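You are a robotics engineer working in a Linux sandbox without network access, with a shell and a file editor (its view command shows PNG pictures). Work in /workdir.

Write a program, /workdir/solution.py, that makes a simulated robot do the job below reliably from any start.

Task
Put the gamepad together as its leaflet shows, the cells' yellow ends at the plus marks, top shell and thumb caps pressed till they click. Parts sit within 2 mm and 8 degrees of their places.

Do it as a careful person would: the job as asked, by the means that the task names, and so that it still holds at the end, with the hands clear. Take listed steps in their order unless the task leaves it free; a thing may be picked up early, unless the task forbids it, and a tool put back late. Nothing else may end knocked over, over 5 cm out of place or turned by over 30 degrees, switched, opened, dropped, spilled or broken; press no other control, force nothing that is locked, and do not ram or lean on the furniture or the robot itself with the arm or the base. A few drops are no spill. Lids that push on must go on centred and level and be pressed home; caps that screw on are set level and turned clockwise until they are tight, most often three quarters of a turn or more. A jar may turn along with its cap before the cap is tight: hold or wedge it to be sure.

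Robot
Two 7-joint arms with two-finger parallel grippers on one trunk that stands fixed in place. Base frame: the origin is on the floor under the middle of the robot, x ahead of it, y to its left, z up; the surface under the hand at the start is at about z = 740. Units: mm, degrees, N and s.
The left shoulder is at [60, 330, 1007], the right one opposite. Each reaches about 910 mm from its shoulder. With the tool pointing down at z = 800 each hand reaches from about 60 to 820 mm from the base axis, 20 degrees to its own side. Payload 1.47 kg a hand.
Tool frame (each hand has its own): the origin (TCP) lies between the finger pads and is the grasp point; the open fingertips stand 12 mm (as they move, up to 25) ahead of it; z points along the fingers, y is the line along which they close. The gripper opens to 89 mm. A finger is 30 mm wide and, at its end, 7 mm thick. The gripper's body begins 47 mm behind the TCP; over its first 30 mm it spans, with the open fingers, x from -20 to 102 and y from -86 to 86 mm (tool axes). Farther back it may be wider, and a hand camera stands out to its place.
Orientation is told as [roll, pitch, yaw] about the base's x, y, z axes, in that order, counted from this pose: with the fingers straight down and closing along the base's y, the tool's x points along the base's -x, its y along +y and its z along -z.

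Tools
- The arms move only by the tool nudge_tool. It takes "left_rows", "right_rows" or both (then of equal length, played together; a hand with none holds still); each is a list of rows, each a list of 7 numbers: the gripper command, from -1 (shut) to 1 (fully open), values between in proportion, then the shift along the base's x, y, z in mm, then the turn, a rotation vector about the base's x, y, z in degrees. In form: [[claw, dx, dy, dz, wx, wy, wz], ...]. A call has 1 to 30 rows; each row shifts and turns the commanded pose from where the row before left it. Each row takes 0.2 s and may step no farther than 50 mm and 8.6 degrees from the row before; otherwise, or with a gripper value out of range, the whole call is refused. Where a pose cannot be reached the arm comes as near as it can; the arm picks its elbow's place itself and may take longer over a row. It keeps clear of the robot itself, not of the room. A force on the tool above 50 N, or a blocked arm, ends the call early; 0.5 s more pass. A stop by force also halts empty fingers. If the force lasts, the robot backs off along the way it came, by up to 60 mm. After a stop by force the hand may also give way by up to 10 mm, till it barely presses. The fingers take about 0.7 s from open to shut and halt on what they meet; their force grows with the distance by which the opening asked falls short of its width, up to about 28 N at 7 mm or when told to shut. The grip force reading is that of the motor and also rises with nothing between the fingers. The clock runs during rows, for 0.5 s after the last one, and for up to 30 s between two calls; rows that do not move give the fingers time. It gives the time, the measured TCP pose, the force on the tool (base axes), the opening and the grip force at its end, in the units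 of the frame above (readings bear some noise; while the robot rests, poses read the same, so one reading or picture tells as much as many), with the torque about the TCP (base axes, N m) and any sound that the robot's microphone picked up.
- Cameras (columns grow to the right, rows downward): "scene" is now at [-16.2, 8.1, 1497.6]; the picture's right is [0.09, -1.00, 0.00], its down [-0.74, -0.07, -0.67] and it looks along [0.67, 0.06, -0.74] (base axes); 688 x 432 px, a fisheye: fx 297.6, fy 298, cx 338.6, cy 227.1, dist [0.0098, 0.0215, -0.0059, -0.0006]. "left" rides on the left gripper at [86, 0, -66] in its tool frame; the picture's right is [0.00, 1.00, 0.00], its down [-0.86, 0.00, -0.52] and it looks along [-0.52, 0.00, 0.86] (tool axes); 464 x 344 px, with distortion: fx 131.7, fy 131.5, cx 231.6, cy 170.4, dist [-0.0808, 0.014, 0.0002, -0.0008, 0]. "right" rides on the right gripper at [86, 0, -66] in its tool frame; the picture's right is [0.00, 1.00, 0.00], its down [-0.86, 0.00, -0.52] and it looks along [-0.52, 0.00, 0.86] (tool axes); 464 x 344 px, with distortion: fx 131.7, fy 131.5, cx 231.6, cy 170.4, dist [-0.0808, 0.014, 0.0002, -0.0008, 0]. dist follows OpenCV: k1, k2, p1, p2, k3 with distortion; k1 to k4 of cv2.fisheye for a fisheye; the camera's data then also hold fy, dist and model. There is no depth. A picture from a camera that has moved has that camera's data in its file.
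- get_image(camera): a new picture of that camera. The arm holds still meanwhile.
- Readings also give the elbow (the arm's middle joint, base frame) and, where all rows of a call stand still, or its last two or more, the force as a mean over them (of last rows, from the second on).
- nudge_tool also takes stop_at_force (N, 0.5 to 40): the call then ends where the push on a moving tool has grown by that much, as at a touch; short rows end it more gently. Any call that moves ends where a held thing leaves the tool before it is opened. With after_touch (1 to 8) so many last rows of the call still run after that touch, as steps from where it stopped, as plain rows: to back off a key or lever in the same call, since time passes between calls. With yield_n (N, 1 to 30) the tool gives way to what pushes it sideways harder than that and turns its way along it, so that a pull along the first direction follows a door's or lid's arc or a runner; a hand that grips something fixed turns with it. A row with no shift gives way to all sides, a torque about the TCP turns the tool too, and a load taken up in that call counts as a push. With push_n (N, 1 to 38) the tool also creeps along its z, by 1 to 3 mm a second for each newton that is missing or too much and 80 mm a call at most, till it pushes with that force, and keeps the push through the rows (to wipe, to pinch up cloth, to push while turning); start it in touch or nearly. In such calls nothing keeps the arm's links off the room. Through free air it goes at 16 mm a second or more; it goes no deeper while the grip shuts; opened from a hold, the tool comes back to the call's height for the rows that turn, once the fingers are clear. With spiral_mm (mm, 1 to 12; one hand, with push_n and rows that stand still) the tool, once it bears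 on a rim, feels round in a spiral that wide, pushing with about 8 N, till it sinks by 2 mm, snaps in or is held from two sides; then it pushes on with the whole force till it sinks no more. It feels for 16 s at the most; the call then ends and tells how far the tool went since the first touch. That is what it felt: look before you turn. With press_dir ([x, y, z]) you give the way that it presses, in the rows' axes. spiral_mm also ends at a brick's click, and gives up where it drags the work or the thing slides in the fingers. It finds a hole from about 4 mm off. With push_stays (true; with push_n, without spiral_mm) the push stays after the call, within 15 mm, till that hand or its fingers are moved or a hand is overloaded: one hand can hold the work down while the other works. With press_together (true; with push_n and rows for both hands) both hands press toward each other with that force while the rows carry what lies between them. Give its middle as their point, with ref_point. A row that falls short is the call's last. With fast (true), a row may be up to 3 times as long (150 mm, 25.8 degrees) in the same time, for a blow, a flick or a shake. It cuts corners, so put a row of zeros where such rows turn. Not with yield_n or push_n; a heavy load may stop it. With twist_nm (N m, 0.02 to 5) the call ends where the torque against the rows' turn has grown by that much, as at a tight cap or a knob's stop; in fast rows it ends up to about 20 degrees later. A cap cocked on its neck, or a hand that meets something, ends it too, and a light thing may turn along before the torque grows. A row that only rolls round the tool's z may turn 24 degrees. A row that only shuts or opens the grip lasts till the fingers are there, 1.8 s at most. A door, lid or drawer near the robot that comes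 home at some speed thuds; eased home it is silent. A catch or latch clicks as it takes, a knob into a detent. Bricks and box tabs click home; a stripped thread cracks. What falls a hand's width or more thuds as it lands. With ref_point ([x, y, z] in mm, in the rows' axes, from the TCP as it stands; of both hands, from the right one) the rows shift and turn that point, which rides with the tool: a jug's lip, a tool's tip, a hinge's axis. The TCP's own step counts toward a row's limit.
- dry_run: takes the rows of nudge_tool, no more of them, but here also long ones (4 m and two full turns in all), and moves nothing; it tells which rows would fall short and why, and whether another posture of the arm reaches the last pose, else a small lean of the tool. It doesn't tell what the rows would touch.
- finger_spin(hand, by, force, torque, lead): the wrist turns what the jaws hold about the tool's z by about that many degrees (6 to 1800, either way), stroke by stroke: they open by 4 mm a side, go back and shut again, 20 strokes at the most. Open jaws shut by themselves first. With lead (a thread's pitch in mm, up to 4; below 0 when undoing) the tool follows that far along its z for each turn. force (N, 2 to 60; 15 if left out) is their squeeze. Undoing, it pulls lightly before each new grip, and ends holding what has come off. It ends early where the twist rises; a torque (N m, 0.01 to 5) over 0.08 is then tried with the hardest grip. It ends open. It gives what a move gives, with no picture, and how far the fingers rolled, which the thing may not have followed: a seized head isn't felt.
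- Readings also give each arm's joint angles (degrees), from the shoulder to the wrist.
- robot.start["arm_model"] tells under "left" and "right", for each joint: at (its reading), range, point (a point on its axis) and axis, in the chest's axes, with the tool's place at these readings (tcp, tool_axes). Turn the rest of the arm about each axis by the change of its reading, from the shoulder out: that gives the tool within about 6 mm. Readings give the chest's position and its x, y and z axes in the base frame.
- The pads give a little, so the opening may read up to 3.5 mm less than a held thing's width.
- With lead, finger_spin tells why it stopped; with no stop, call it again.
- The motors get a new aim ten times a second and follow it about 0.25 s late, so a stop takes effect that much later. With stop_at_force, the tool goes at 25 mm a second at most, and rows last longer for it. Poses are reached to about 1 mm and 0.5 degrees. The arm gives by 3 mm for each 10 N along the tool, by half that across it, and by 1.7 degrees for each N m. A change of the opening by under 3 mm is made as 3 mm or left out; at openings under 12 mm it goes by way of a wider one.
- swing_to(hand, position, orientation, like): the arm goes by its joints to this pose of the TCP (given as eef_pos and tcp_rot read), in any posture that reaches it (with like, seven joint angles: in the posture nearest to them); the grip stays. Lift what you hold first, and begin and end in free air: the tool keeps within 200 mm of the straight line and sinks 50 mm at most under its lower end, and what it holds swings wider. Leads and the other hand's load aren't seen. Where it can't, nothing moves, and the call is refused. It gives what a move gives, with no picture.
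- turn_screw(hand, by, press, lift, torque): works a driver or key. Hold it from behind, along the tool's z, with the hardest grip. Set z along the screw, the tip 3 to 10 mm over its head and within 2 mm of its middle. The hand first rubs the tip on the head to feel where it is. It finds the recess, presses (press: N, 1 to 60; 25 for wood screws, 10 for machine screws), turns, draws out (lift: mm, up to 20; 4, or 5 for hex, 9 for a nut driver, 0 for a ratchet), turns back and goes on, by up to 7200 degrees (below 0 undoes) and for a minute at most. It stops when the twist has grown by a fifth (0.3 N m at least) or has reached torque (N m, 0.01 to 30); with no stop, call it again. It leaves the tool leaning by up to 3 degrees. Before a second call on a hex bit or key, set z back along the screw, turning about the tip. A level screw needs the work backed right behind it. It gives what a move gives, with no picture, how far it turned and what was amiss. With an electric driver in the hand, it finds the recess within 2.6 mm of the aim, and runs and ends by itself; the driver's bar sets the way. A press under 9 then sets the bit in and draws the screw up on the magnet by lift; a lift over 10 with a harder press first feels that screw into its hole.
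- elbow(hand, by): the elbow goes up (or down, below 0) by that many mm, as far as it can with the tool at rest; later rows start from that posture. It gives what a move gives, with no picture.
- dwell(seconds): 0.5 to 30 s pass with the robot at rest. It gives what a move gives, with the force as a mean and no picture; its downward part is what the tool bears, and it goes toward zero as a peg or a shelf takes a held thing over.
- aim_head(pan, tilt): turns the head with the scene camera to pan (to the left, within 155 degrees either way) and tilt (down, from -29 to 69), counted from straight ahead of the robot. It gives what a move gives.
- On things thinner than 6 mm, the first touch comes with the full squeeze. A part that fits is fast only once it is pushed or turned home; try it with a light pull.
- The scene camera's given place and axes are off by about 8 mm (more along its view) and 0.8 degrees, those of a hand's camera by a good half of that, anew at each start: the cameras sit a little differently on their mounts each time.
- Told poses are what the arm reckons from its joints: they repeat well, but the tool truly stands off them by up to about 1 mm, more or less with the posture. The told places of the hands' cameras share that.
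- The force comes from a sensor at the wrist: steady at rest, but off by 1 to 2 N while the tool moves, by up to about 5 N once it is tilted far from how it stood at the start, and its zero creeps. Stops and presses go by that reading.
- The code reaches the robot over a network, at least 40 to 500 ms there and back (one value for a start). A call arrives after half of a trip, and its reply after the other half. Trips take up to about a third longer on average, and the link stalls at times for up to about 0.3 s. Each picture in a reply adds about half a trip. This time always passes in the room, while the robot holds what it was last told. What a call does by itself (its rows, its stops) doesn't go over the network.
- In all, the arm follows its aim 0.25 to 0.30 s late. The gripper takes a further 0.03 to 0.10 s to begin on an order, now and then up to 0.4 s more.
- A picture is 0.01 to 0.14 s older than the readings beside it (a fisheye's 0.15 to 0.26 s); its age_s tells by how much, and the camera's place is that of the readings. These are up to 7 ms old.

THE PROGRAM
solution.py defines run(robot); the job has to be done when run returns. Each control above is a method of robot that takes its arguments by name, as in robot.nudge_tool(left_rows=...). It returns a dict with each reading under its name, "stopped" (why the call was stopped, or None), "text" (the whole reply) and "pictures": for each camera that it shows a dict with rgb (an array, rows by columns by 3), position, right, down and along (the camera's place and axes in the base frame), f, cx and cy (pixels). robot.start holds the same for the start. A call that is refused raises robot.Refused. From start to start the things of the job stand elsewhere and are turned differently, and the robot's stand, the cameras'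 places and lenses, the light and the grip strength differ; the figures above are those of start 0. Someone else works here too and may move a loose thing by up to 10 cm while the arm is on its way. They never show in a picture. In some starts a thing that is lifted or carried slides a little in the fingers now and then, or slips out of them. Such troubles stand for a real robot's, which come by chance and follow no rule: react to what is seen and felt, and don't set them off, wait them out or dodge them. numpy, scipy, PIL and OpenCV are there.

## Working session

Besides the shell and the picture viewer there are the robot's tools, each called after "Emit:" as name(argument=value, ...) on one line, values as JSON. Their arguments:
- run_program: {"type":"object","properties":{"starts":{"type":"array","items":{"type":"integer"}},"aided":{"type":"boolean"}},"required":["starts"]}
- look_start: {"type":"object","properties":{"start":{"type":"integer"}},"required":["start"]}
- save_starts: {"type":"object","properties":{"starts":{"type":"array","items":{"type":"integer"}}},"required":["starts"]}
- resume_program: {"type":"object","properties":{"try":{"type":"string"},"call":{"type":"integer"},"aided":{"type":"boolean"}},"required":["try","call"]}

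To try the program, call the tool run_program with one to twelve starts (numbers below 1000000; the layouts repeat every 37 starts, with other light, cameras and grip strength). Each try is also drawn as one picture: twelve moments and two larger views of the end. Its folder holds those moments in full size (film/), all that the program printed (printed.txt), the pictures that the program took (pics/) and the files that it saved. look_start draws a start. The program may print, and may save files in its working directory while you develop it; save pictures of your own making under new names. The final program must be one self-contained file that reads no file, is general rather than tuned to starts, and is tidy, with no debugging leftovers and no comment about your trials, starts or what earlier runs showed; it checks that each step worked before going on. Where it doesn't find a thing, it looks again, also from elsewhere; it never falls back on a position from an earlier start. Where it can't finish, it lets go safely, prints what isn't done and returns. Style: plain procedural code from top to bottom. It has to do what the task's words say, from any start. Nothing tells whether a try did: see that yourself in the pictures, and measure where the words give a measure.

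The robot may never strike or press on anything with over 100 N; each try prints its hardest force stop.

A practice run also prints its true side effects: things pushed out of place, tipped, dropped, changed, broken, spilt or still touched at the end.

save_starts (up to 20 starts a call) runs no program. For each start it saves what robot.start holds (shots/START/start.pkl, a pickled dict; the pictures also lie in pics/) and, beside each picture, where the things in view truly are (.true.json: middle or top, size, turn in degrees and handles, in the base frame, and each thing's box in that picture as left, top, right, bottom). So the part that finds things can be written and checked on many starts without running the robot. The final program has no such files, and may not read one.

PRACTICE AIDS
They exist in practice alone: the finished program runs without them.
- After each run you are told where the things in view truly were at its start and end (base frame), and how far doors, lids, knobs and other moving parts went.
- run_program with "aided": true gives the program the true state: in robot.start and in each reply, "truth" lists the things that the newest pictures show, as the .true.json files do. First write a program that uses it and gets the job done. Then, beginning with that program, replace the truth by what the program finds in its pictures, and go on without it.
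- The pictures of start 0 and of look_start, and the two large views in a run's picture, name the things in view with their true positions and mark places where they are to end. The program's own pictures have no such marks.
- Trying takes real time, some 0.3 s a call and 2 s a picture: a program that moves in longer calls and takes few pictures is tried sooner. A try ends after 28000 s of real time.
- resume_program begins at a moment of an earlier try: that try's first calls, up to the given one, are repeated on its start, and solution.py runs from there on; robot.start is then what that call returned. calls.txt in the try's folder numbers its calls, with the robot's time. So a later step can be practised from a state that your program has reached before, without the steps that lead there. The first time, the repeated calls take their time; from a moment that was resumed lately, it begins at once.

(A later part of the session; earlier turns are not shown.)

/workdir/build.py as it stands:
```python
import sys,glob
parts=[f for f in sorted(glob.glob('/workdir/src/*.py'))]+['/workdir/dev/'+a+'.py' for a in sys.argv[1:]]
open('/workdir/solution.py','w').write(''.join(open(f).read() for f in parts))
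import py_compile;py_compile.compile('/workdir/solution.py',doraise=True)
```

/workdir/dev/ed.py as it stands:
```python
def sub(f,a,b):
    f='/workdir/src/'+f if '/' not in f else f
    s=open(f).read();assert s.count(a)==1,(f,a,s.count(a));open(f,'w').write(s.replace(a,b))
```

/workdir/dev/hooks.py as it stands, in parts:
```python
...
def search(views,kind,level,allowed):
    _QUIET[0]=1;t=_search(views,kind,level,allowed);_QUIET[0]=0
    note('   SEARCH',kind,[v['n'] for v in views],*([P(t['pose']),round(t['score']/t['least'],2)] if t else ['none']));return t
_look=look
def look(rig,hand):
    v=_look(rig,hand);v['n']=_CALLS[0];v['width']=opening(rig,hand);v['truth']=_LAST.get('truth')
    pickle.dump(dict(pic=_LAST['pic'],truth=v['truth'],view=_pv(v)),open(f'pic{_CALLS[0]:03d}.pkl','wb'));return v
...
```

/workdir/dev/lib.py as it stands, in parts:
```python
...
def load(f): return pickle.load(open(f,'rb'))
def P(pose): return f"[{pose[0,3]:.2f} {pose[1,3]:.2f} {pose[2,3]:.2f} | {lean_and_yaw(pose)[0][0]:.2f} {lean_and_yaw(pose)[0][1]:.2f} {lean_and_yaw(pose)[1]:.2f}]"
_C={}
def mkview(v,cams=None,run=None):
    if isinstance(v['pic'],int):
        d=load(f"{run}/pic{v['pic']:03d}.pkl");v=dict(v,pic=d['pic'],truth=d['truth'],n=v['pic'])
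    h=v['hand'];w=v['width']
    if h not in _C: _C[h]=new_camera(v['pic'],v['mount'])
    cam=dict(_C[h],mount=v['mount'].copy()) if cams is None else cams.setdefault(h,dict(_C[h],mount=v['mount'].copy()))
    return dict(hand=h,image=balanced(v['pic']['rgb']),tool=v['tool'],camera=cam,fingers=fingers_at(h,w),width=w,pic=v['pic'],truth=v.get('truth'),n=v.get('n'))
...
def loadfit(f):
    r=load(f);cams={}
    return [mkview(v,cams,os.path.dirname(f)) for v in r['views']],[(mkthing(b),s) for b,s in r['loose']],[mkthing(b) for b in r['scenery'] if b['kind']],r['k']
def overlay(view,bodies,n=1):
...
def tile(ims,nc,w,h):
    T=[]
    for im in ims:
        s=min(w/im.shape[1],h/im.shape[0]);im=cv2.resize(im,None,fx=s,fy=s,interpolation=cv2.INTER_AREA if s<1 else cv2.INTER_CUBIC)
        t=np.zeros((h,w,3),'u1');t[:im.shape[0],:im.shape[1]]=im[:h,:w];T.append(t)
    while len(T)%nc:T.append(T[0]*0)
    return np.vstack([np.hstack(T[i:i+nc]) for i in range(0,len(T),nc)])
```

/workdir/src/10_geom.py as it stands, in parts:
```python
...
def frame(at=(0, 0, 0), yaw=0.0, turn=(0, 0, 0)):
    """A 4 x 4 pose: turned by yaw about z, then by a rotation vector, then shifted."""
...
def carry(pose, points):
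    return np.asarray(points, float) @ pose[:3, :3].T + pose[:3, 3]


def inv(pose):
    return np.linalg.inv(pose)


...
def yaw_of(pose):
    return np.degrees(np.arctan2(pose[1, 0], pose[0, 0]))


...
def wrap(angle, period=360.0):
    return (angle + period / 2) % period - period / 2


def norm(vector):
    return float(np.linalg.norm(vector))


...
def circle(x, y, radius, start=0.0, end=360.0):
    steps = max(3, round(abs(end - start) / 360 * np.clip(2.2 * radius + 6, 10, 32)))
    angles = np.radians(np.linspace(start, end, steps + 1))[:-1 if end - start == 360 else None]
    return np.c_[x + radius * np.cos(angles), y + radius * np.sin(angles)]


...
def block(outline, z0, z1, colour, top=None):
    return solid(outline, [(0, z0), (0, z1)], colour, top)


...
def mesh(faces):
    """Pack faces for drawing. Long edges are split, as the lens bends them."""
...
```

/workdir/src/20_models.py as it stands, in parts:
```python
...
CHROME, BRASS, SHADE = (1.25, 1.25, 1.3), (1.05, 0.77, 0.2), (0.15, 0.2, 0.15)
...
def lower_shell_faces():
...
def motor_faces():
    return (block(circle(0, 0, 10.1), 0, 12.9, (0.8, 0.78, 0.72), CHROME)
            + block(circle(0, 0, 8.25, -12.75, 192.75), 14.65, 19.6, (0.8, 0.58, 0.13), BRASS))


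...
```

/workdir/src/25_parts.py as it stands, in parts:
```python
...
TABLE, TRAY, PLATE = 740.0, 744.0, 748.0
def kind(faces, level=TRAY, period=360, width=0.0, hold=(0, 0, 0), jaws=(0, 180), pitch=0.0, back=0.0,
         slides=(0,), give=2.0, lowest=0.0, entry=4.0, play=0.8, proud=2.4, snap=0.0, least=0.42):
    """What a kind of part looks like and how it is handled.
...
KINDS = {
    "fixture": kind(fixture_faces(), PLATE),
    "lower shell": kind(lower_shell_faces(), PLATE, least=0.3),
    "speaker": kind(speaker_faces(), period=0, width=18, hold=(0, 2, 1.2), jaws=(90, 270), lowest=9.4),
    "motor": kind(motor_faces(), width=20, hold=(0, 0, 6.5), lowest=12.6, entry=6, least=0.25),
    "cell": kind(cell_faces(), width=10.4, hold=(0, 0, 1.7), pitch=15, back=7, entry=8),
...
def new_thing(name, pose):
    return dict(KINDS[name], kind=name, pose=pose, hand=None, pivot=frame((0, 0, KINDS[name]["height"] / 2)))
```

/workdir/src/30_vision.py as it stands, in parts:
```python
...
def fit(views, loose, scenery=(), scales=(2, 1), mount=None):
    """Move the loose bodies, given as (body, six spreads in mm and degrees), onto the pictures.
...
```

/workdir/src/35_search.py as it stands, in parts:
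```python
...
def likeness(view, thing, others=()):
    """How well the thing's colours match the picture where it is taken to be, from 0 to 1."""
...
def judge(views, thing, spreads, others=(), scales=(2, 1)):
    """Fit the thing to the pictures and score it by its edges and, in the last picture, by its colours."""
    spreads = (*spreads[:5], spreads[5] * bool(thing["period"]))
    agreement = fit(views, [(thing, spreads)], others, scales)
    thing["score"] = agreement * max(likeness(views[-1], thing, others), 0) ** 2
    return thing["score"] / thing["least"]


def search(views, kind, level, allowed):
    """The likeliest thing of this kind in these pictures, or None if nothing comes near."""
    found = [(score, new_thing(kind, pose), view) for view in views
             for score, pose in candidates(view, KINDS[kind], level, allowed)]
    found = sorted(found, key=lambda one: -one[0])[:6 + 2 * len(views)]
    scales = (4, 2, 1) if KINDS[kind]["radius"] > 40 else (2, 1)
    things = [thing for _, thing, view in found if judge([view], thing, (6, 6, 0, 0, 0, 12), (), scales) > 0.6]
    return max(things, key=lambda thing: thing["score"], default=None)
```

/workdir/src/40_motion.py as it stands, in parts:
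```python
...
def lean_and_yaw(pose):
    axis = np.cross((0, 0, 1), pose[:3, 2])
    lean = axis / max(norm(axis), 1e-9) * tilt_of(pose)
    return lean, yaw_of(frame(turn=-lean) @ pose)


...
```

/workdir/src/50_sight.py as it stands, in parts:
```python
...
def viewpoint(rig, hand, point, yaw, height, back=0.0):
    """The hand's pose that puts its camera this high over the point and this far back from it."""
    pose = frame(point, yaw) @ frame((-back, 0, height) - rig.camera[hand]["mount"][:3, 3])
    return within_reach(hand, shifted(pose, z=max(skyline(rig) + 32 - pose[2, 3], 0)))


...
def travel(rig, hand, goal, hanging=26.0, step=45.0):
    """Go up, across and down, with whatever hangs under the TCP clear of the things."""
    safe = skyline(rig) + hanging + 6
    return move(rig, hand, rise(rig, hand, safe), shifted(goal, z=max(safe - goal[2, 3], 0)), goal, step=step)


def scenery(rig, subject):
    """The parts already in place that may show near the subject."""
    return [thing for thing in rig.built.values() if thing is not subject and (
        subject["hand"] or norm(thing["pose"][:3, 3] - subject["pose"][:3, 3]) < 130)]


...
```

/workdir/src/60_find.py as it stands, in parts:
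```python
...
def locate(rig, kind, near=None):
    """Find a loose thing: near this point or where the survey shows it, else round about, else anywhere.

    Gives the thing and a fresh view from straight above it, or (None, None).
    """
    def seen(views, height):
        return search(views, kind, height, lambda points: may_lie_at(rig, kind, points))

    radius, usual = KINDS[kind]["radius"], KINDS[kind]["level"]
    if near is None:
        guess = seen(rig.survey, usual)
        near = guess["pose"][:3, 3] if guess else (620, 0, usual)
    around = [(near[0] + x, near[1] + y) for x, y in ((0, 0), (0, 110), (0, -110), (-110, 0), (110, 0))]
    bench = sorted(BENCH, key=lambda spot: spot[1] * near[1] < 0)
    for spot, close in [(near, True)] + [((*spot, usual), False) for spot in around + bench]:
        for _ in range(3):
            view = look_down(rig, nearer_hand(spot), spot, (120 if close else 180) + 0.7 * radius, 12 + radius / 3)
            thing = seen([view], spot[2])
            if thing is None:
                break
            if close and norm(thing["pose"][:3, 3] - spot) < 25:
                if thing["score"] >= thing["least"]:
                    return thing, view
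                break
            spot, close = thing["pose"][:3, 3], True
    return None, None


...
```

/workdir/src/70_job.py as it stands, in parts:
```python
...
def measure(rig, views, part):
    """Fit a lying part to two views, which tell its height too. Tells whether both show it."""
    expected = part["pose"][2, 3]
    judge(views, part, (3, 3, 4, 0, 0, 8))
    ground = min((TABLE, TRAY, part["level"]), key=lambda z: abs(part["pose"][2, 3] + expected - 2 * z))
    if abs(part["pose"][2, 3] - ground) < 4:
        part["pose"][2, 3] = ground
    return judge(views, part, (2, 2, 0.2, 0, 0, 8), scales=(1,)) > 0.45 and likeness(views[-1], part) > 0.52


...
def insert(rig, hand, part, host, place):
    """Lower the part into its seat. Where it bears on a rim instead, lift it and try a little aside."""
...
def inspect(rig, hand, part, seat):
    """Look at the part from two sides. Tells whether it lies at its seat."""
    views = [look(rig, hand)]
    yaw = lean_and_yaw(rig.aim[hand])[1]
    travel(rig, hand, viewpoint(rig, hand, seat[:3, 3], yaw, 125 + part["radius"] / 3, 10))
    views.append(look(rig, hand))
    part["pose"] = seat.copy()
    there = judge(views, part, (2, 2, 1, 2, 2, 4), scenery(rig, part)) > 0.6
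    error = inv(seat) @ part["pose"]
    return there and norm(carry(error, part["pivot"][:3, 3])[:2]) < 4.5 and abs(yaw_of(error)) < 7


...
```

```bash
cd /workdir && export OMP_NUM_THREADS=1 OPENBLAS_NUM_THREADS=1 && cat dev/vf.py && cat > dev/t8.py <<'E'
from lib import *
import lib
ims=[]
run=glob.glob('/workdir/runs/025_start41')[0]
for n in (18,20,22):
    d=load(f'{run}/pic{n:03d}.pkl');v=mkview(d['view'],None,run)
    t=search([v],'lower shell',748,lambda p:np.ones(p.shape[:-1],bool))
    print(n,P(t['pose']),t['score'],likeness(v,t),fit([v],[(dict(t),(.1,.1,0,0,0,0))],scales=(1,)))
    ims+=overlay(v,[t])
lib._C.clear()
V,L,S,k=loadfit('/workdir/runs/025_start54/fit014.pkl')
for v in V: ims+=overlay(v,[L[0][0]]+S)
cv2.imwrite('/workdir/pics/a.png',tile(ims,4,380,300))
E
cd dev && python3 t8.py
```

```text
# usage: vf.py run ncols size fit numbers...   (re-runs the fits and shows picture + overlay)
from lib import *
run=glob.glob(f'/workdir/runs/{sys.argv[1]}*')[0];nc=int(sys.argv[2]);sz=int(sys.argv[3]);ims=[]
for n in sys.argv[4:]:
    V,L,S,k=loadfit(f'{run}/fit{int(n):03d}.pkl')
    a=fit(V,L,S,**k);print(n,np.round(a,2),[(b['kind'],P(b['pose'])) for b,_ in L])
    for v in V[-2:]:
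        o=overlay(v,[b for b,_ in L]+S,len(L))
        if o:
            o[0]=cv2.putText(o[0].copy(),n,(2,12),0,.45,(0,0,255),1);ims+=o
cv2.imwrite('/workdir/dev/a.png',tile(ims,nc,sz,sz))
18 [627.24 -19.00 748.00 | 0.00 0.00 -90.06] 0.2824878283631404 0.8856650590896606 0.3617665767669678
20 [627.47 -18.41 748.00 | 0.00 0.00 -89.95] 0.3800524985026191 0.9230539798736572 0.44406259059906006
22 [627.03 -19.07 748.00 | 0.00 0.00 -90.07] 0.2616859452979277 0.8853005766868591 0.3302415907382965
```

View /workdir/pics/a.png

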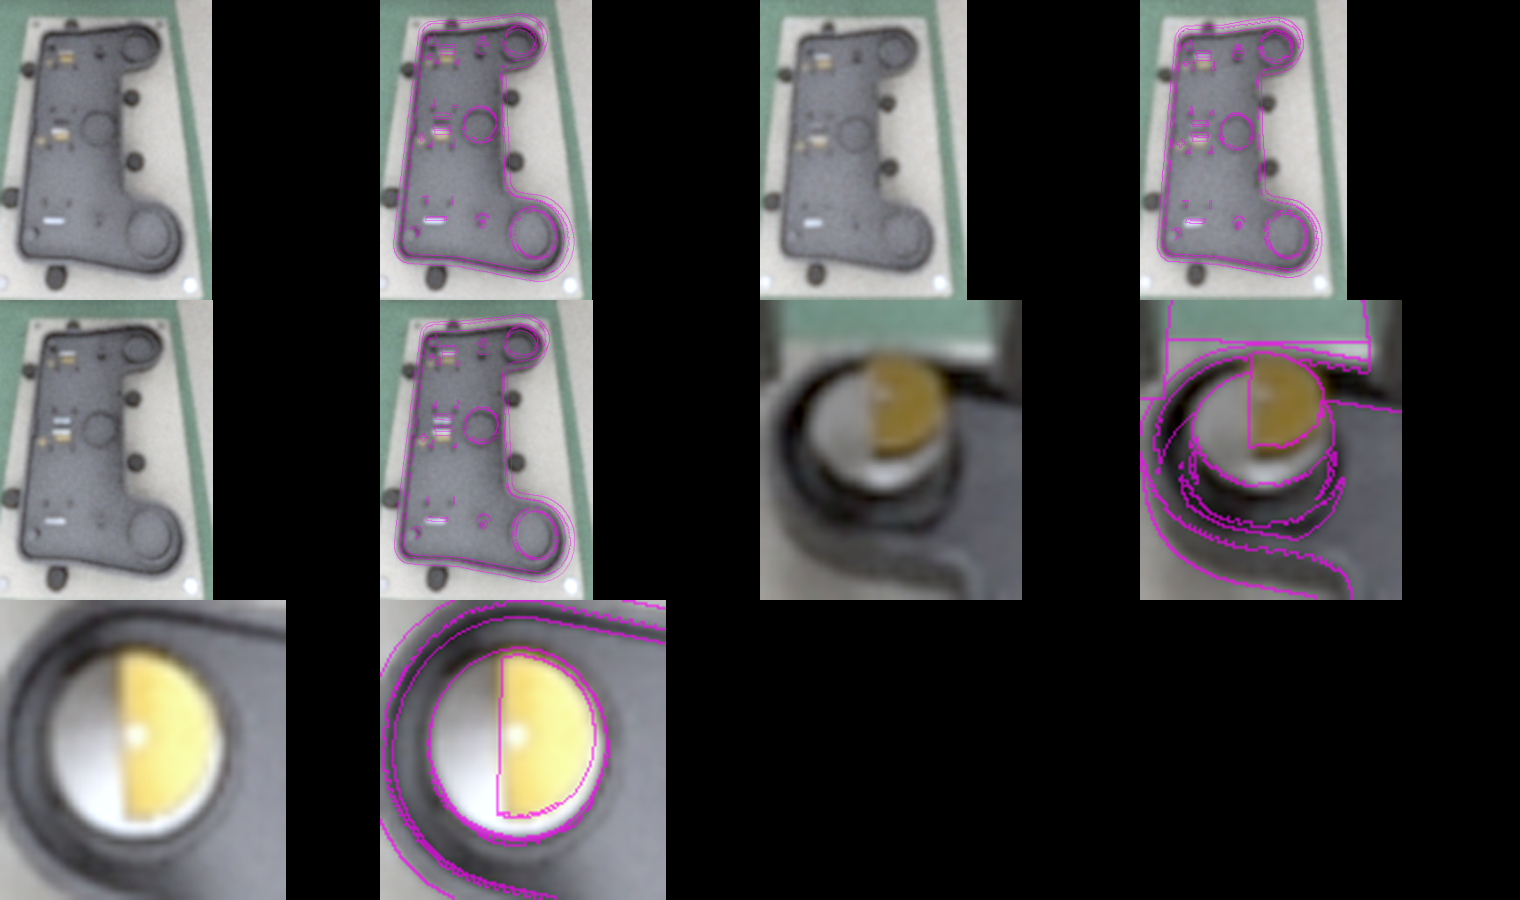

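```bash
cd /workdir && export OMP_NUM_THREADS=1 OPENBLAS_NUM_THREADS=1 && cat dev/ti.py && cat > dev/ti3.py <<'E'
# inspect from above only, against truth
from lib import *
import lib
NAMES={'speaker':'speaker','motor':'rumble motor','cell':'battery cell','board':'gamepad board','stick module':'plug-in stick module','direction pad':'direction pad','menu strip':'menu key strip','button pad':'button pad','top shell':'top shell','thumb cap':'red thumb cap'}
R={}
for run in [r for a in sys.argv[1:] for r in sorted(glob.glob(f'/workdir/runs/{a}*'))]:
    lib._C.clear()
    for f in sorted(glob.glob(run+'/fit*.pkl')):
        r=load(f);b,sp=r['loose'][0];kd=b['kind']
        if kd not in NAMES or b['hand'] or len(r['views'])!=2 or sp[3]==0 or sp[0]<1.9: continue
        V,L,S,k=loadfit(f);T=[t for t in V[1]['truth'] if t['name']==NAMES[kd]]
        if not T: continue
        t=min(T,key=lambda t:norm(t['centre'][:2]-b['pose'][:2,3]))
        th=L[0][0];seat=th['pose'].copy();th['pivot']=frame((0,0,th['height']/2))
        j=judge(V[1:],th,(2,2,0,0,0,5),S);e=inv(seat)@th['pose']
        te=carry(inv(seat),t['centre'])
        R.setdefault(kd,[]).append([*e[:2,3],yaw_of(e),j,*te[:2],wrap(t['yaw']-yaw_of(seat),th['period'] or 1e-3),t['foot_top_z'][0]-seat[2,3],t['tilt']])
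for kd,A in R.items():
    print(kd,'dx dy dyaw j | true dx dy dyaw dz tilt')
    A=np.array(A)
    if kd in('motor','top shell','thumb cap'): print(A.round(1))
    else: print(' min',A.min(0).round(1),'\n max',A.max(0).round(1))
E
cd dev && python3 ti3.py 020 024 025
```

```text
# inspect fits
from lib import *
import lib
NAMES={'speaker':'speaker','motor':'rumble motor','cell':'battery cell','board':'gamepad board','stick module':'plug-in stick module','direction pad':'direction pad','menu strip':'menu key strip','button pad':'button pad','top shell':'top shell','thumb cap':'red thumb cap'}
R=[]
for run in [r for a in sys.argv[2:] for r in sorted(glob.glob(f'/workdir/runs/{a}*'))]:
    lib._C.clear()
    for f in sorted(glob.glob(run+'/fit*.pkl')):
        r=load(f);b,sp=r['loose'][0]
        if b['hand'] or len(r['views'])!=2 or sp[2]!=1: continue
        o={}
        for mode in ('both','nadir'):
            V,L,S,k=loadfit(f);th=L[0][0];seat=th['pose'].copy();v=V[1]
            if mode=='both': a=fit(V,L,S)
            else: a=fit([v],[(th,(2,2,0,0,0,4*bool(th['period'])))],S)
            l=likeness(v,th,S);e=inv(seat)@th['pose'];t=min([t for t in v['truth'] if t['name']==NAMES[b['kind']]],key=lambda t:norm(t['centre'][:2]-seat[:2,3]))
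            o[mode]=(a,l,a*max(l,0)**2,norm(carry(e,th['pivot'][:3,3])[:2]),yaw_of(e),wrap(yaw_of(th['pose'])-t['yaw'],th['period']) if th['period'] else 0)
        R.append(dict(o,run=run[-7:]+f[-7:-4],kind=b['kind'],true=(norm(t['centre'][:2]-seat[:2,3]),t['tilt'],t['foot_top_z'][0]-seat[2,3])))
pickle.dump(R,open(sys.argv[1],'wb'))
speaker dx dy dyaw j | true dx dy dyaw dz tilt
 min [-0.9 -0.8 -0.   1.3 -1.4 -0.3 -0.  -0.   0. ] 
 max [0.7 0.4 0.  1.4 0.7 0.4 0.  4.  0. ]
motor dx dy dyaw j | true dx dy dyaw dz tilt
[[ 0.2  0.1  0.5  1.3  0.5 -0.1 -1.8 -0.   0. ]
 [ 0.9 -0.7  0.8  1.3  0.2 -0.8 -5.8 -0.   0. ]
 [ 0.4  1.2 -5.8  2.4  0.5  1.5 -8.2 -0.   0. ]
 [ 0.5  0.   1.4  2.4  1.   0.1 -1.9 -0.   0. ]
 [-0.3 -0.4 -0.1  2.2  0.3 -0.7 -2.9 -0.   0. ]
 [ 0.2 -0.1 -0.7  2.   0.5 -0.9 -5.9 -0.   0. ]
 [ 0.1 -0.2 -4.3  1.9  0.  -0.4 -8.9 -0.   0. ]
 [-1.3  0.  -0.1  2.8 -1.5 -1.2  3.  -0.   0. ]
 [ 0.4  0.8 -1.6  2.   0.9  0.9 -3.2 -0.   0. ]
 [ 0.8 -0.4 -2.5  1.9  1.4  0.4 -5.  -0.   0. ]
 [ 0.7  0.4  0.1  2.1  0.9 -0.1 -2.3 -0.   0. ]
 [-0.1 -0.5  3.6  2.   1.4 -0.5 -3.3 -0.   0. ]
 [-0.3 -0.3  4.8  1.7  0.4  0.1  2.   0.   0. ]]
cell dx dy dyaw j | true dx dy dyaw dz tilt
 min [-1.  -0.9 -1.3  1.5  0.  -1.  -1.1 -0.   0. ] 
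 max [ 0.8  0.5  2.   1.8  1.5  1.2  0.9 -0.   6. ]
board dx dy dyaw j | true dx dy dyaw dz tilt
 min [-0.7  0.1 -0.4  1.2 -0.5 -0.5 -0.3 -0.7  0. ] 
 max [ 0.5  3.4  1.4  3.   1.4  2.7  1.4 -0.7  6. ]
stick module dx dy dyaw j | true dx dy dyaw dz tilt
 min [-1.  -1.9 -1.7  0.9 -1.6 -1.7 -0.8 -0.9  0. ] 
 max [ 0.6  0.8  2.1  1.4  0.9  1.2  0.9 -0.9  0. ]
direction pad dx dy dyaw j | true dx dy dyaw dz tilt
 min [-0.3 -0.3 -1.2  1.1 -0.7 -1.4 -0.9 -0.9  0. ] 
 max [ 1.6  0.8  0.4  1.6  2.   1.1  0.6 -0.9  0. ]
menu strip dx dy dyaw j | true dx dy dyaw dz tilt
 min [-0.6 -2.9 -0.7  0.8 -0.4 -0.9 -0.7 -0.9  0. ] 
 max [ 1.3  2.1  0.8  1.1  1.3  1.2  1.1 -0.9  0. ]
button pad dx dy dyaw j | true dx dy dyaw dz tilt
 min [-0.7 -0.6  0.   1.1 -0.9 -0.9 -0.2 -0.9  0. ] 
 max [ 0.4  0.8  0.9  1.3  0.8  1.5  0.6 -0.9  0. ]
top shell dx dy dyaw j | true dx dy dyaw dz tilt
[[ 0.1  2.1 -1.7  1.5  0.8  1.7 -1.5  1.2  0. ]
 [ 0.4  1.   0.4  1.6  0.7  0.1 -0.   1.2  0. ]
 [-0.2  1.3  0.7  1.6  0.6  0.5  0.8  1.2  0. ]
 [-0.3  0.5  0.1  1.7 -0.4  0.4  0.5  1.2  0. ]
 [-0.5  1.3  0.5  1.5 -0.4  0.8  0.4  1.2  1. ]
 [ 0.1  0.7 -0.2  1.6  0.1  0.9 -0.1  1.2  0. ]]
thumb cap dx dy dyaw j | true dx dy dyaw dz tilt
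[[ 0.1  0.2  0.   1.5 -0.2  0.8 -0.   0.7  0. ]
 [-0.7 -0.5 -0.   1.6 -2.  -1.6  0.   0.7  0. ]
 [-1.1 -0.4 -0.   1.7 -1.   1.5 -0.   0.7  0. ]
 [-1.7  0.5  0.   1.9  0.1  2.   0.   0.7  0. ]
 [-0.3 -0.7 -0.   1.8  0.3  0.5  0.   0.7  0. ]]
```

```bash
cd /workdir && export OMP_NUM_THREADS=1 OPENBLAS_NUM_THREADS=1 && cat > dev/my.py <<'E'
# motor yaw error on the tray and in the seat for model variants
from lib import *
import lib
D=[]
for run in [r for a in ('020','024','025') for r in sorted(glob.glob(f'/workdir/runs/{a}*'))]:
    lib._C.clear();seen=[]
    for f in sorted(glob.glob(run+'/fit*.pkl')):
        r=load(f);b,sp=r['loose'][0];kd=b['kind']
        if kd!='motor' or b['hand'] or len(r['views'])!=2: continue
        seat=sp[3]!=0
        V,L,S,k=loadfit(f);T=[t for t in V[1]['truth'] if t['name']=='rumble motor']
        t=min(T,key=lambda t:norm(t['centre'][:2]-b['pose'][:2,3]))
        if t['centre'] in seen or t['tilt']>2 or norm(t['centre'][:2]-b['pose'][:2,3])>6 or (not seat and t['foot_top_z'][0]>745): continue
        if run[-11:] in('024_start41','024_start50'): continue
        seen.append(t['centre']);D.append((seat,V,S,frame((*t['centre'][:2],t['foot_top_z'][0]),t['yaw'])))
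def test(faces):
    m=mesh(faces);E={0:[],1:[],2:[]}
    for seat,V,S,p0 in D:
        for key,views in (((1,V[1:]),) if seat else ((0,V[:1]),(2,V))):
            th=dict(new_thing('motor',p0.copy()),mesh=m);a=fit(views,[(th,(2,2,0,0,0,8))],S,(1,));E[key].append((wrap(yaw_of(th['pose'])-yaw_of(p0)),a))
    return ' | '.join(f"{n} {np.mean(E[k],0)[0]:+.1f} sd {np.std(E[k],0)[0]:.1f} a {np.mean(E[k],0)[1]:.2f}" for n,k in(('tray',0),('tray2',2),('seat',1)))
if __name__=='__main__':
  for ang in (0,6,12.75,18):
    for r in (8.25,8.8):
        print(ang,r,test(block(circle(0, 0, 10.1), 0, 12.9, (0.8, 0.78, 0.72), CHROME)+block(circle(0, 0, r, -ang, 180+ang), 14.65, 19.6, (0.8, 0.58, 0.13), BRASS)),flush=True)
  ims=[]
  for seat,V,S,p0 in D:
    if seat: ims.append(overlay(V[1],[new_thing('motor',p0)]+S)[0])
  for seat,V,S,p0 in D:
    if not seat: ims.append(overlay(V[0],[new_thing('motor',p0)]+S)[0])
  cv2.imwrite('/workdir/pics/a.png',tile(ims,7,200,200))
E
cd dev && python3 my.py
```

```text
0 8.25 tray -3.5 sd 5.0 a 0.53 | tray2 +0.4 sd 5.2 a 0.61 | seat -7.1 sd 5.9 a 0.65
0 8.8 tray +1.3 sd 4.3 a 0.54 | tray2 +2.4 sd 3.3 a 0.61 | seat -4.0 sd 3.8 a 0.64
6 8.25 tray -3.0 sd 2.3 a 0.58 | tray2 -0.2 sd 2.2 a 0.64 | seat -2.0 sd 3.0 a 0.65
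6 8.8 tray +0.5 sd 2.1 a 0.59 | tray2 +0.6 sd 1.6 a 0.63 | seat -0.6 sd 2.5 a 0.66
12.75 8.25 tray +2.1 sd 1.5 a 0.62 | tray2 +1.5 sd 1.0 a 0.65 | seat +3.2 sd 3.1 a 0.68
12.75 8.8 tray +4.0 sd 3.0 a 0.63 | tray2 +2.3 sd 1.7 a 0.64 | seat +3.7 sd 3.5 a 0.69
18 8.25 tray +4.7 sd 3.0 a 0.64 | tray2 +3.9 sd 2.6 a 0.65 | seat +6.7 sd 3.6 a 0.66
18 8.8 tray +6.7 sd 4.3 a 0.63 | tray2 +5.7 sd 4.4 a 0.62 | seat +8.9 sd 2.7 a 0.67
```

View /workdir/pics/a.png

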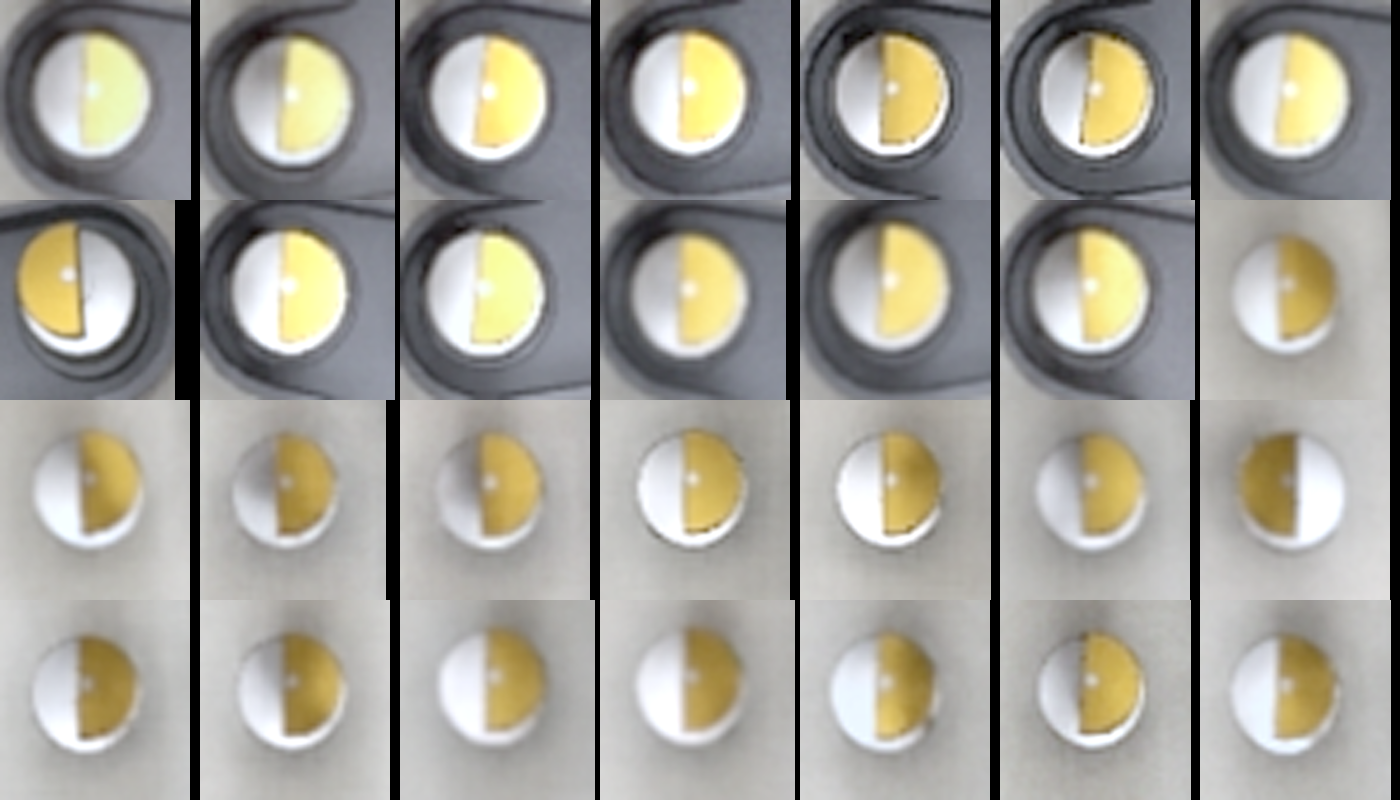

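```bash
cd /workdir/dev && export OMP_NUM_THREADS=1 OPENBLAS_NUM_THREADS=1 && cat > my2.py <<'E'
from my import *
for dot in (0,1):
 for top in (19.6,):
  for ang in (6,8,10):
    for r in (8.5,8.9):
        f=block(circle(0, 0, 10.1), 0, 12.9, (0.8, 0.78, 0.72), CHROME)+block(circle(0, 0, r, -ang, 180+ang), 14.65, top, (0.8, 0.58, 0.13), BRASS)
        if dot: f+=block(circle(0,0,1),12.9,20.3,(0.8, 0.78, 0.72),CHROME)
        print(dot,top,ang,r,test(f),flush=True)
E
python3 my2.py
```

```text
0 19.6 6 8.5 tray -1.5 sd 2.5 a 0.59 | tray2 +0.2 sd 1.8 a 0.64 | seat -1.4 sd 2.8 a 0.66
0 19.6 6 8.9 tray +1.1 sd 1.9 a 0.59 | tray2 +0.9 sd 1.8 a 0.63 | seat -0.4 sd 2.4 a 0.66
0 19.6 8 8.5 tray -0.3 sd 1.8 a 0.61 | tray2 +0.5 sd 1.2 a 0.64 | seat +0.7 sd 3.2 a 0.67
0 19.6 8 8.9 tray +2.0 sd 2.2 a 0.61 | tray2 +1.1 sd 1.3 a 0.63 | seat +1.5 sd 2.3 a 0.67
0 19.6 10 8.5 tray +1.3 sd 1.5 a 0.62 | tray2 +1.0 sd 1.2 a 0.65 | seat +2.1 sd 2.7 a 0.68
0 19.6 10 8.9 tray +2.8 sd 2.3 a 0.62 | tray2 +1.6 sd 1.4 a 0.63 | seat +3.1 sd 2.5 a 0.69
1 19.6 6 8.5 tray -0.9 sd 2.4 a 0.60 | tray2 +0.2 sd 1.7 a 0.65 | seat -1.2 sd 3.0 a 0.68
1 19.6 6 8.9 tray +1.6 sd 1.9 a 0.60 | tray2 +0.8 sd 1.1 a 0.63 | seat -0.3 sd 2.4 a 0.67
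1 19.6 8 8.5 tray +0.2 sd 1.8 a 0.62 | tray2 +0.6 sd 1.2 a 0.65 | seat +0.5 sd 2.6 a 0.68
1 19.6 8 8.9 tray +2.4 sd 1.9 a 0.62 | tray2 +1.1 sd 1.2 a 0.64 | seat +1.8 sd 2.9 a 0.69
1 19.6 10 8.5 tray +1.7 sd 1.4 a 0.63 | tray2 +1.0 sd 1.2 a 0.65 | seat +1.8 sd 2.7 a 0.70
1 19.6 10 8.9 tray +3.3 sd 2.4 a 0.63 | tray2 +1.7 sd 1.4 a 0.64 | seat +3.2 sd 2.5 a 0.70
```

```bash
cd /workdir && python3 - <<'E'
import sys;sys.path.insert(0,'dev')
from ed import sub
sub('src/20_models.py','''            + block(circle(0, 0, 8.25, -12.75, 192.75), 14.65, 19.6, (0.8, 0.58, 0.13), BRASS))''',
'''            + block(circle(0, 0, 1), 12.9, 20.3, (0.8, 0.78, 0.72), CHROME)
            + block(circle(0, 0, 8.6, -7.5, 187.5), 14.65, 19.6, (0.8, 0.58, 0.13), BRASS))''')
sub('src/70_job.py','''    """Look at the part from two sides. Tells whether it lies at its seat."""
    views = [look(rig, hand)]
    yaw = lean_and_yaw(rig.aim[hand])[1]
    travel(rig, hand, viewpoint(rig, hand, seat[:3, 3], yaw, 125 + part["radius"] / 3, 10))
    views.append(look(rig, hand))
    part["pose"] = seat.copy()
    there = judge(views, part, (2, 2, 1, 2, 2, 4), scenery(rig, part)) > 0.6
    error = inv(seat) @ part["pose"]
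    return there and norm(carry(error, part["pivot"][:3, 3])[:2]) < 4.5 and abs(yaw_of(error)) < 7
''','''    """Look at the part from above. Tells whether it lies at its seat."""
    yaw = lean_and_yaw(rig.aim[hand])[1]
    travel(rig, hand, viewpoint(rig, hand, seat[:3, 3], yaw, 125 + part["radius"] / 3, 10))
    part["pose"] = seat.copy()
    there = judge([look(rig, hand)], part, (2, 2, 0, 0, 0, 5), scenery(rig, part)) > 0.5
    error = inv(seat) @ part["pose"]
    return there and norm(error[:2, 3]) < 4.5 and abs(yaw_of(error)) < 8
''')
sub('src/70_job.py','''    expected = part["pose"][2, 3]
    judge(views, part, (3, 3, 4, 0, 0, 8))
''','''    expected, others = part["pose"][2, 3], scenery(rig, part)
    judge(views, part, (3, 3, 4, 0, 0, 8), others)
''')
sub('src/70_job.py','''    return judge(views, part, (2, 2, 0.2, 0, 0, 8), scales=(1,)) > 0.45 and likeness(views[-1], part) > 0.52
''','''    return judge(views, part, (2, 2, 0.2, 0, 0, 8), others, (1,)) > 0.45 and likeness(views[-1], part, others) > 0.52
''')
sub('src/35_search.py','''    scales = (4, 2, 1) if KINDS[kind]["radius"] > 40 else (2, 1)
    things = [thing for _, thing, view in found if judge([view], thing, (6, 6, 0, 0, 0, 12), (), scales) > 0.6]
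''','''    scales, lift = ((4, 2, 1), 5) if KINDS[kind]["radius"] > 40 else ((2, 1), 0)
    things = [thing for _, thing, view in found if judge([view], thing, (6, 6, lift, 0, 0, 12), (), scales) > 0.6]
    for thing in things:
        thing["pose"][2, 3] = level
''')
E
export OMP_NUM_THREADS=1 OPENBLAS_NUM_THREADS=1; cd dev; python3 t8.py; cd ..; python3 build.py hooks; sed -n '/STEP left motor/,$p' runs/025_start62/log.txt | cut -c1-200 | head -40
```

```text
18 [629.22 -17.85 748.00 | 0.00 0.00 -90.11] 0.7026536545814753 0.8965368866920471 0.3781113922595978
20 [629.16 -17.50 748.00 | 0.00 0.00 -90.19] 0.6981109843056585 0.9308475852012634 0.4867010712623596
22 [629.06 -17.89 748.00 | 0.00 0.00 -90.11] 0.7211722354024636 0.8934105038642883 0.33650287985801697
STEP left motor call 67 t 140.6 real 275
   SEARCH motor [4, 6, 8, 11, 13, 15] [694.9 120.4 744.0 | 0.0 0.0 -89.1] 2.45
   SEARCH motor [69] [653.8 95.0 744.0 | 0.0 0.0 -93.1] 2.16
   SEARCH motor [71] [694.3 120.1 744.0 | 0.0 0.0 -91.5] 2.34
   SEARCH motor [73] [653.8 95.1 744.0 | 0.0 0.0 -94.1] 2.16
   SEARCH motor [75] [694.6 120.2 744.0 | 0.0 0.0 -92.1] 1.87
   SEARCH motor [77] [653.9 94.7 744.0 | 0.0 0.0 -93.3] 2.16
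   SEARCH motor [79] [694.4 120.2 744.0 | 0.0 0.0 -92.5] 2.23
   SEARCH motor [81] none
   SEARCH motor [83] [654.7 94.3 744.0 | 0.0 0.0 -88.3] 1.98
   SEARCH motor [85] [694.4 120.2 744.0 | 0.0 0.0 -90.4] 2.37
   SEARCH motor [87] [653.8 94.8 744.0 | 0.0 0.0 -94.3] 2.11
   SEARCH motor [89] [654.6 94.8 744.0 | 0.0 0.0 -90.6] 2.86
   SEARCH motor [91] [694.4 120.3 744.0 | 0.0 0.0 -90.5] 2.35
   SEARCH motor [93] [653.9 94.6 744.0 | 0.0 0.0 -94.3] 2.14
   SEARCH motor [95] [654.1 94.5 744.0 | 0.0 0.0 -92.1] 2.11
   SEARCH motor [97] [694.6 120.3 744.0 | 0.0 0.0 -91.6] 2.39
   SEARCH motor [99] [654.0 94.8 744.0 | 0.0 0.0 -93.5] 2.19
   SEARCH motor [101] none
   SEARCH motor [103] [654.0 96.2 744.0 | 0.0 0.0 -144.9] 1.13
   SEARCH motor [105] [694.7 120.2 744.0 | 0.0 0.0 -92.4] 2.3
   SEARCH motor [107] [654.0 95.0 744.0 | 0.0 0.0 -93.4] 2.21
   SEARCH motor [109] [654.2 94.9 744.0 | 0.0 0.0 -92.8] 2.09
   SEARCH motor [111] [694.7 120.2 744.0 | 0.0 0.0 -91.3] 2.29
   SEARCH motor [113] [653.8 94.9 744.0 | 0.0 0.0 -93.5] 2.22
   SEARCH motor [115] none
   SEARCH motor [117] [654.3 94.8 744.0 | 0.0 0.0 -93.6] 2.19
   SEARCH motor [119] [694.1 120.2 744.0 | 0.0 0.0 -91.0] 2.26
   SEARCH motor [121] [653.9 95.0 744.0 | 0.0 0.0 -95.5] 2.14
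   SEARCH motor [123] [654.7 95.4 744.0 | 0.0 0.0 -87.0] 2.22
   SEARCH motor [125] [694.9 120.2 744.0 | 0.0 0.0 -91.5] 2.33
   SEARCH motor [127] [653.9 94.9 744.0 | 0.0 0.0 -94.3] 2.18
   SEARCH motor [130] [624.4 -425.5 744.0 | 0.0 0.0 69.8] 1.14
   SEARCH motor [132] none
   SEARCH motor [134] [598.9 -317.3 744.0 | 0.0 0.0 116.5] 0.85
   SEARCH motor [136] [631.4 -404.2 744.0 | 0.0 0.0 131.2] 0.91
   SEARCH motor [138] none
   SEARCH motor [140] none
   SEARCH motor [142] [633.9 -426.1 744.0 | 0.0 0.0 -78.6] 0.62
   SEARCH motor [144] none
```

```bash
cd /workdir && python3 - <<'E'
import sys;sys.path.insert(0,'dev')
from ed import sub
sub('src/25_parts.py','kind(lower_shell_faces(), PLATE, least=0.3)','kind(lower_shell_faces(), PLATE)')
sub('src/35_search.py','''    """The likeliest thing of this kind in these pictures, or None if nothing comes near."""''','''    """The things in these pictures that may be of this kind, the likeliest first."""''')
sub('src/35_search.py','''    return max(things, key=lambda thing: thing["score"], default=None)''','''    return sorted(things, key=lambda thing: -thing["score"])''')
sub('src/60_find.py','''        guess = seen(rig.survey, usual)
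        near = guess["pose"][:3, 3] if guess else (620, 0, usual)''','''        guesses = seen(rig.survey, usual)
        near = guesses[0]["pose"][:3, 3] if guesses else (620, 0, usual)''')
sub('src/60_find.py','''            thing = seen([view], spot[2])
            if thing is None:
                break
            if close and norm(thing["pose"][:3, 3] - spot) < 25:
                if thing["score"] >= thing["least"]:
                    return thing, view
                break
            spot, close = thing["pose"][:3, 3], True
''','''            things = seen([view], spot[2])
            under = [thing for thing in things if close and norm(thing["pose"][:3, 3] - spot) < 25]
            if under and under[0]["score"] >= under[0]["least"]:
                return under[0], view
            aside = [thing["pose"][:3, 3] for thing in things if not close or norm(thing["pose"][:3, 3] - spot) >= 25]
            if not aside:
                break
            spot, close = aside[0], True
''')
sub('dev/hooks.py','''*([P(t['pose']),round(t['score']/t['least'],2)] if t else ['none']));return t''','''*([P(t[0]['pose']),len(t),round(t[0]['score']/t[0]['least'],2)] if t else ['none']));return t''')
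E
python3 build.py hooks
```

```text
(no output)
```

Emit:
run_program(starts=[41,50,54,62], aided=true)

```text
start 41: the program ran to its end; ended at 912 s after 432 calls; force stops 0; side effects: none; picture: runs/026_start41/film.png
truly, at the start (base frame, mm): rumble motor middle [717.0, 201.0, 754.0], turned -89.0 degrees; battery cell middle [649.0, 175.0, 749.0], turned -89.0 degrees; rumble motor middle [718.0, 149.0, 754.0], turned -89.0 degrees; battery cell middle [609.0, 174.0, 749.0], turned -89.0 degrees; speaker middle [684.0, 175.0, 749.0], turned -89.0 degrees; gamepad board middle [808.0, 189.0, 755.0], turned -80.0 degrees; plug-in stick module middle [706.0, -165.0, 756.0], turned -88.0 degrees; plug-in stick module middle [707.0, -219.0, 756.0], turned -88.0 degrees; direction pad middle [584.0, -169.0, 754.0], turned -88.0 degrees; button pad middle [586.0, -223.0, 755.0], turned -88.0 degrees; menu key strip middle [645.0, -194.0, 754.0], turned -88.0 degrees; top shell middle [768.0, -18.0, 751.0], turned -87.0 degrees; red thumb cap middle [770.0, -165.0, 751.0], turned -88.0 degrees; green plug middle [591.0, -325.0, 746.0], turned -180.0 degrees; yellow plug middle [634.0, -325.0, 746.0], turned -180.0 degrees; red plug middle [677.0, -325.0, 746.0], turned -180.0 degrees
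truly, at the end (base frame, mm): rumble motor middle [605.0, -77.0, 761.0], turned -87.0 degrees; rumble motor middle [604.0, 38.0, 761.0], turned -90.0 degrees; gamepad board middle [647.0, -20.0, 766.0], turned -90.0 degrees; top shell middle [631.0, -19.0, 771.0], turned -90.0 degrees; green plug middle [591.0, -325.0, 746.0], turned -180.0 degrees; yellow plug middle [634.0, -325.0, 746.0], turned -180.0 degrees; red plug middle [677.0, -325.0, 746.0], turned -180.0 degrees; inner parts tray middle [662.0, 175.0, 744.0], turned -89.0 degrees; blue plug middle [720.0, -325.0, 746.0], turned -180.0 degrees; keys tray middle [679.0, -193.0, 744.0], turned -88.0 degrees; lower shell middle [631.0, -20.0, 758.0], turned -90.0 degrees; board rest middle [807.0, 189.0, 746.0], turned -80.0 degrees; stick jig middle [838.0, -432.0, 785.0], turned -90.0 degrees
The gamepad is together.

start 50: the program ran to its end; ended at 202 s after 103 calls; force stops 0; side effects: none; picture: runs/026_start50/film.png
truly, at the start (base frame, mm): rumble motor middle [671.0, 193.0, 754.0], turned -108.0 degrees; battery cell middle [598.0, 189.0, 749.0], turned -108.0 degrees; rumble motor middle [655.0, 143.0, 754.0], turned -108.0 degrees; battery cell middle [560.0, 201.0, 749.0], turned -108.0 degrees; gamepad board middle [771.0, 153.0, 755.0], turned -113.0 degrees; plug-in stick module middle [650.0, -180.0, 756.0], turned -92.0 degrees; plug-in stick module middle [649.0, -234.0, 756.0], turned -92.0 degrees; direction pad middle [528.0, -176.0, 754.0], turned -92.0 degrees; button pad middle [527.0, -230.0, 755.0], turned -92.0 degrees; menu key strip middle [588.0, -205.0, 754.0], turned -92.0 degrees; top shell middle [737.0, -31.0, 751.0], turned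 12.0 degrees; green plug middle [541.0, -325.0, 746.0], turned -180.0 degrees; yellow plug middle [584.0, -325.0, 746.0], turned -180.0 degrees; keys tray middle [622.0, -206.0, 744.0], turned -92.0 degrees; red plug middle [627.0, -325.0, 746.0], turned -180.0 degrees; inner parts tray middle [609.0, 185.0, 744.0], turned -108.0 degrees
truly, at the end (base frame, mm): rumble motor middle [671.0, 193.0, 754.0], turned -108.0 degrees; battery cell middle [598.0, 189.0, 749.0], turned -108.0 degrees; rumble motor middle [655.0, 143.0, 754.0], turned -108.0 degrees; battery cell middle [560.0, 201.0, 749.0], turned -108.0 degrees; speaker middle [581.0, 10.0, 756.0], turned -146.0 degrees; gamepad board middle [771.0, 153.0, 755.0], turned -113.0 degrees; plug-in stick module middle [650.0, -180.0, 756.0], turned -92.0 degrees; plug-in stick module middle [649.0, -234.0, 756.0], turned -92.0 degrees; direction pad middle [528.0, -176.0, 754.0], turned -92.0 degrees; button pad middle [527.0, -230.0, 755.0], turned -92.0 degrees; menu key strip middle [588.0, -205.0, 754.0], turned -92.0 degrees; top shell middle [737.0, -31.0, 751.0], turned 12.0 degrees; red thumb cap middle [714.0, -183.0, 751.0], turned -92.0 degrees; red thumb cap middle [713.0, -235.0, 751.0], turned -92.0 degrees; green plug middle [541.0, -325.0, 746.0], turned -180.0 degrees; yellow plug middle [584.0, -325.0, 746.0], turned -180.0 degrees
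Not put in: speaker, left motor, right motor, left cell, right cell, board, left stick, right stick, direction pad, menu strip, button pad, top shell, left cap, right cap

start 54: the program ran to its end; ended at 768 s after 370 calls; force stops 0; side effects: none; picture: runs/026_start54/film.png
truly, at the start (base frame, mm): rumble motor middle [601.0, 306.0, 754.0], turned -93.0 degrees; battery cell middle [531.0, 284.0, 749.0], turned -93.0 degrees; rumble motor middle [598.0, 254.0, 754.0], turned -93.0 degrees; battery cell middle [491.0, 286.0, 749.0], turned -93.0 degrees; speaker middle [565.0, 282.0, 749.0], turned -93.0 degrees; gamepad board middle [707.0, 245.0, 755.0], turned -82.0 degrees; plug-in stick module middle [652.0, -85.0, 756.0], turned -99.0 degrees; plug-in stick module middle [643.0, -139.0, 756.0], turned -99.0 degrees; direction pad middle [531.0, -67.0, 754.0], turned -99.0 degrees; button pad middle [523.0, -120.0, 755.0], turned -99.0 degrees; menu key strip middle [586.0, -102.0, 754.0], turned -99.0 degrees; top shell middle [698.0, 82.0, 751.0], turned -89.0 degrees; red thumb cap middle [715.0, -96.0, 751.0], turned -99.0 degrees; red thumb cap middle [707.0, -147.0, 751.0], turned -99.0 degrees; inner parts tray middle [543.0, 283.0, 744.0], turned -93.0 degrees; lower shell middle [530.0, 80.0, 758.0], turned -90.0 degrees
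truly, at the end (base frame, mm): gamepad board middle [547.0, 80.0, 766.0], turned -90.0 degrees; plug-in stick module middle [536.0, 100.0, 776.0], turned -90.0 degrees; plug-in stick module middle [536.0, 62.0, 776.0], turned -90.0 degrees; direction pad middle [555.0, 129.0, 775.0], turned 0.0 degrees; button pad middle [555.0, 31.0, 775.0], turned -90.0 degrees; menu key strip middle [563.0, 80.0, 774.0], turned -90.0 degrees; top shell middle [531.0, 80.0, 771.0], turned -90.0 degrees; green plug middle [491.0, -225.0, 746.0], turned 180.0 degrees; inner parts tray middle [543.0, 283.0, 744.0], turned -93.0 degrees; yellow plug middle [534.0, -225.0, 746.0], turned 180.0 degrees; red plug middle [577.0, -225.0, 746.0], turned 180.0 degrees; blue plug middle [620.0, -225.0, 746.0], turned 180.0 degrees; lower shell middle [531.0, 80.0, 758.0], turned -90.0 degrees; board rest middle [706.0, 246.0, 746.0], turned -82.0 degrees; stick jig middle [738.0, -332.0, 785.0], turned -90.0 degrees; keys tray middle [620.0, -108.0, 744.0], turned -99.0 degrees
The gamepad is together.

start 62: the program ran to its end; ended at 325 s after 162 calls; force stops 8, the hardest at 62 N; side effects: none; picture: runs/026_start62/film.png
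truly, at the start (base frame, mm): rumble motor middle [694.0, 120.0, 754.0], turned -95.0 degrees; battery cell middle [624.0, 100.0, 749.0], turned -95.0 degrees; rumble motor middle [690.0, 68.0, 754.0], turned -95.0 degrees; battery cell middle [584.0, 103.0, 749.0], turned -95.0 degrees; speaker middle [658.0, 97.0, 749.0], turned -95.0 degrees; gamepad board middle [783.0, 55.0, 755.0], turned -99.0 degrees; plug-in stick module middle [714.0, -266.0, 756.0], turned -89.0 degrees; plug-in stick module middle [715.0, -320.0, 756.0], turned -89.0 degrees; direction pad middle [592.0, -268.0, 754.0], turned -89.0 degrees; button pad middle [593.0, -322.0, 755.0], turned -89.0 degrees; menu key strip middle [653.0, -294.0, 754.0], turned -89.0 degrees; top shell middle [781.0, -111.0, 751.0], turned -91.0 degrees; red thumb cap middle [778.0, -265.0, 751.0], turned -89.0 degrees; red thumb cap middle [779.0, -317.0, 751.0], turned -89.0 degrees; green plug middle [591.0, -425.0, 746.0], turned -180.0 degrees; yellow plug middle [634.0, -425.0, 746.0], turned -180.0 degrees
truly, at the end (base frame, mm): rumble motor middle [604.0, -177.0, 761.0], turned -80.0 degrees; gamepad board middle [783.0, 55.0, 755.0], turned -99.0 degrees; plug-in stick module middle [714.0, -266.0, 756.0], turned -89.0 degrees; plug-in stick module middle [715.0, -320.0, 756.0], turned -89.0 degrees; direction pad middle [592.0, -268.0, 754.0], turned -89.0 degrees; button pad middle [593.0, -322.0, 755.0], turned -89.0 degrees; menu key strip middle [653.0, -294.0, 754.0], turned -89.0 degrees; top shell middle [781.0, -111.0, 751.0], turned -91.0 degrees; red thumb cap middle [778.0, -265.0, 751.0], turned -89.0 degrees; red thumb cap middle [779.0, -317.0, 751.0], turned -89.0 degrees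; lower shell middle [630.0, -120.0, 758.0], turned -90.0 degrees; inner parts tray middle [636.0, 99.0, 744.0], turned -95.0 degrees; keys tray middle [687.0, -293.0, 744.0], turned -89.0 degrees; green plug middle [591.0, -425.0, 746.0], turned -180.0 degrees; yellow plug middle [634.0, -425.0, 746.0], turned -180.0 degrees; red plug middle [677.0, -425.0, 746.0], turned -180.0 degrees
Not put in: right motor, left cell, right cell, board, left stick, right stick, direction pad, menu strip, button pad, top shell, left cap, right cap
```

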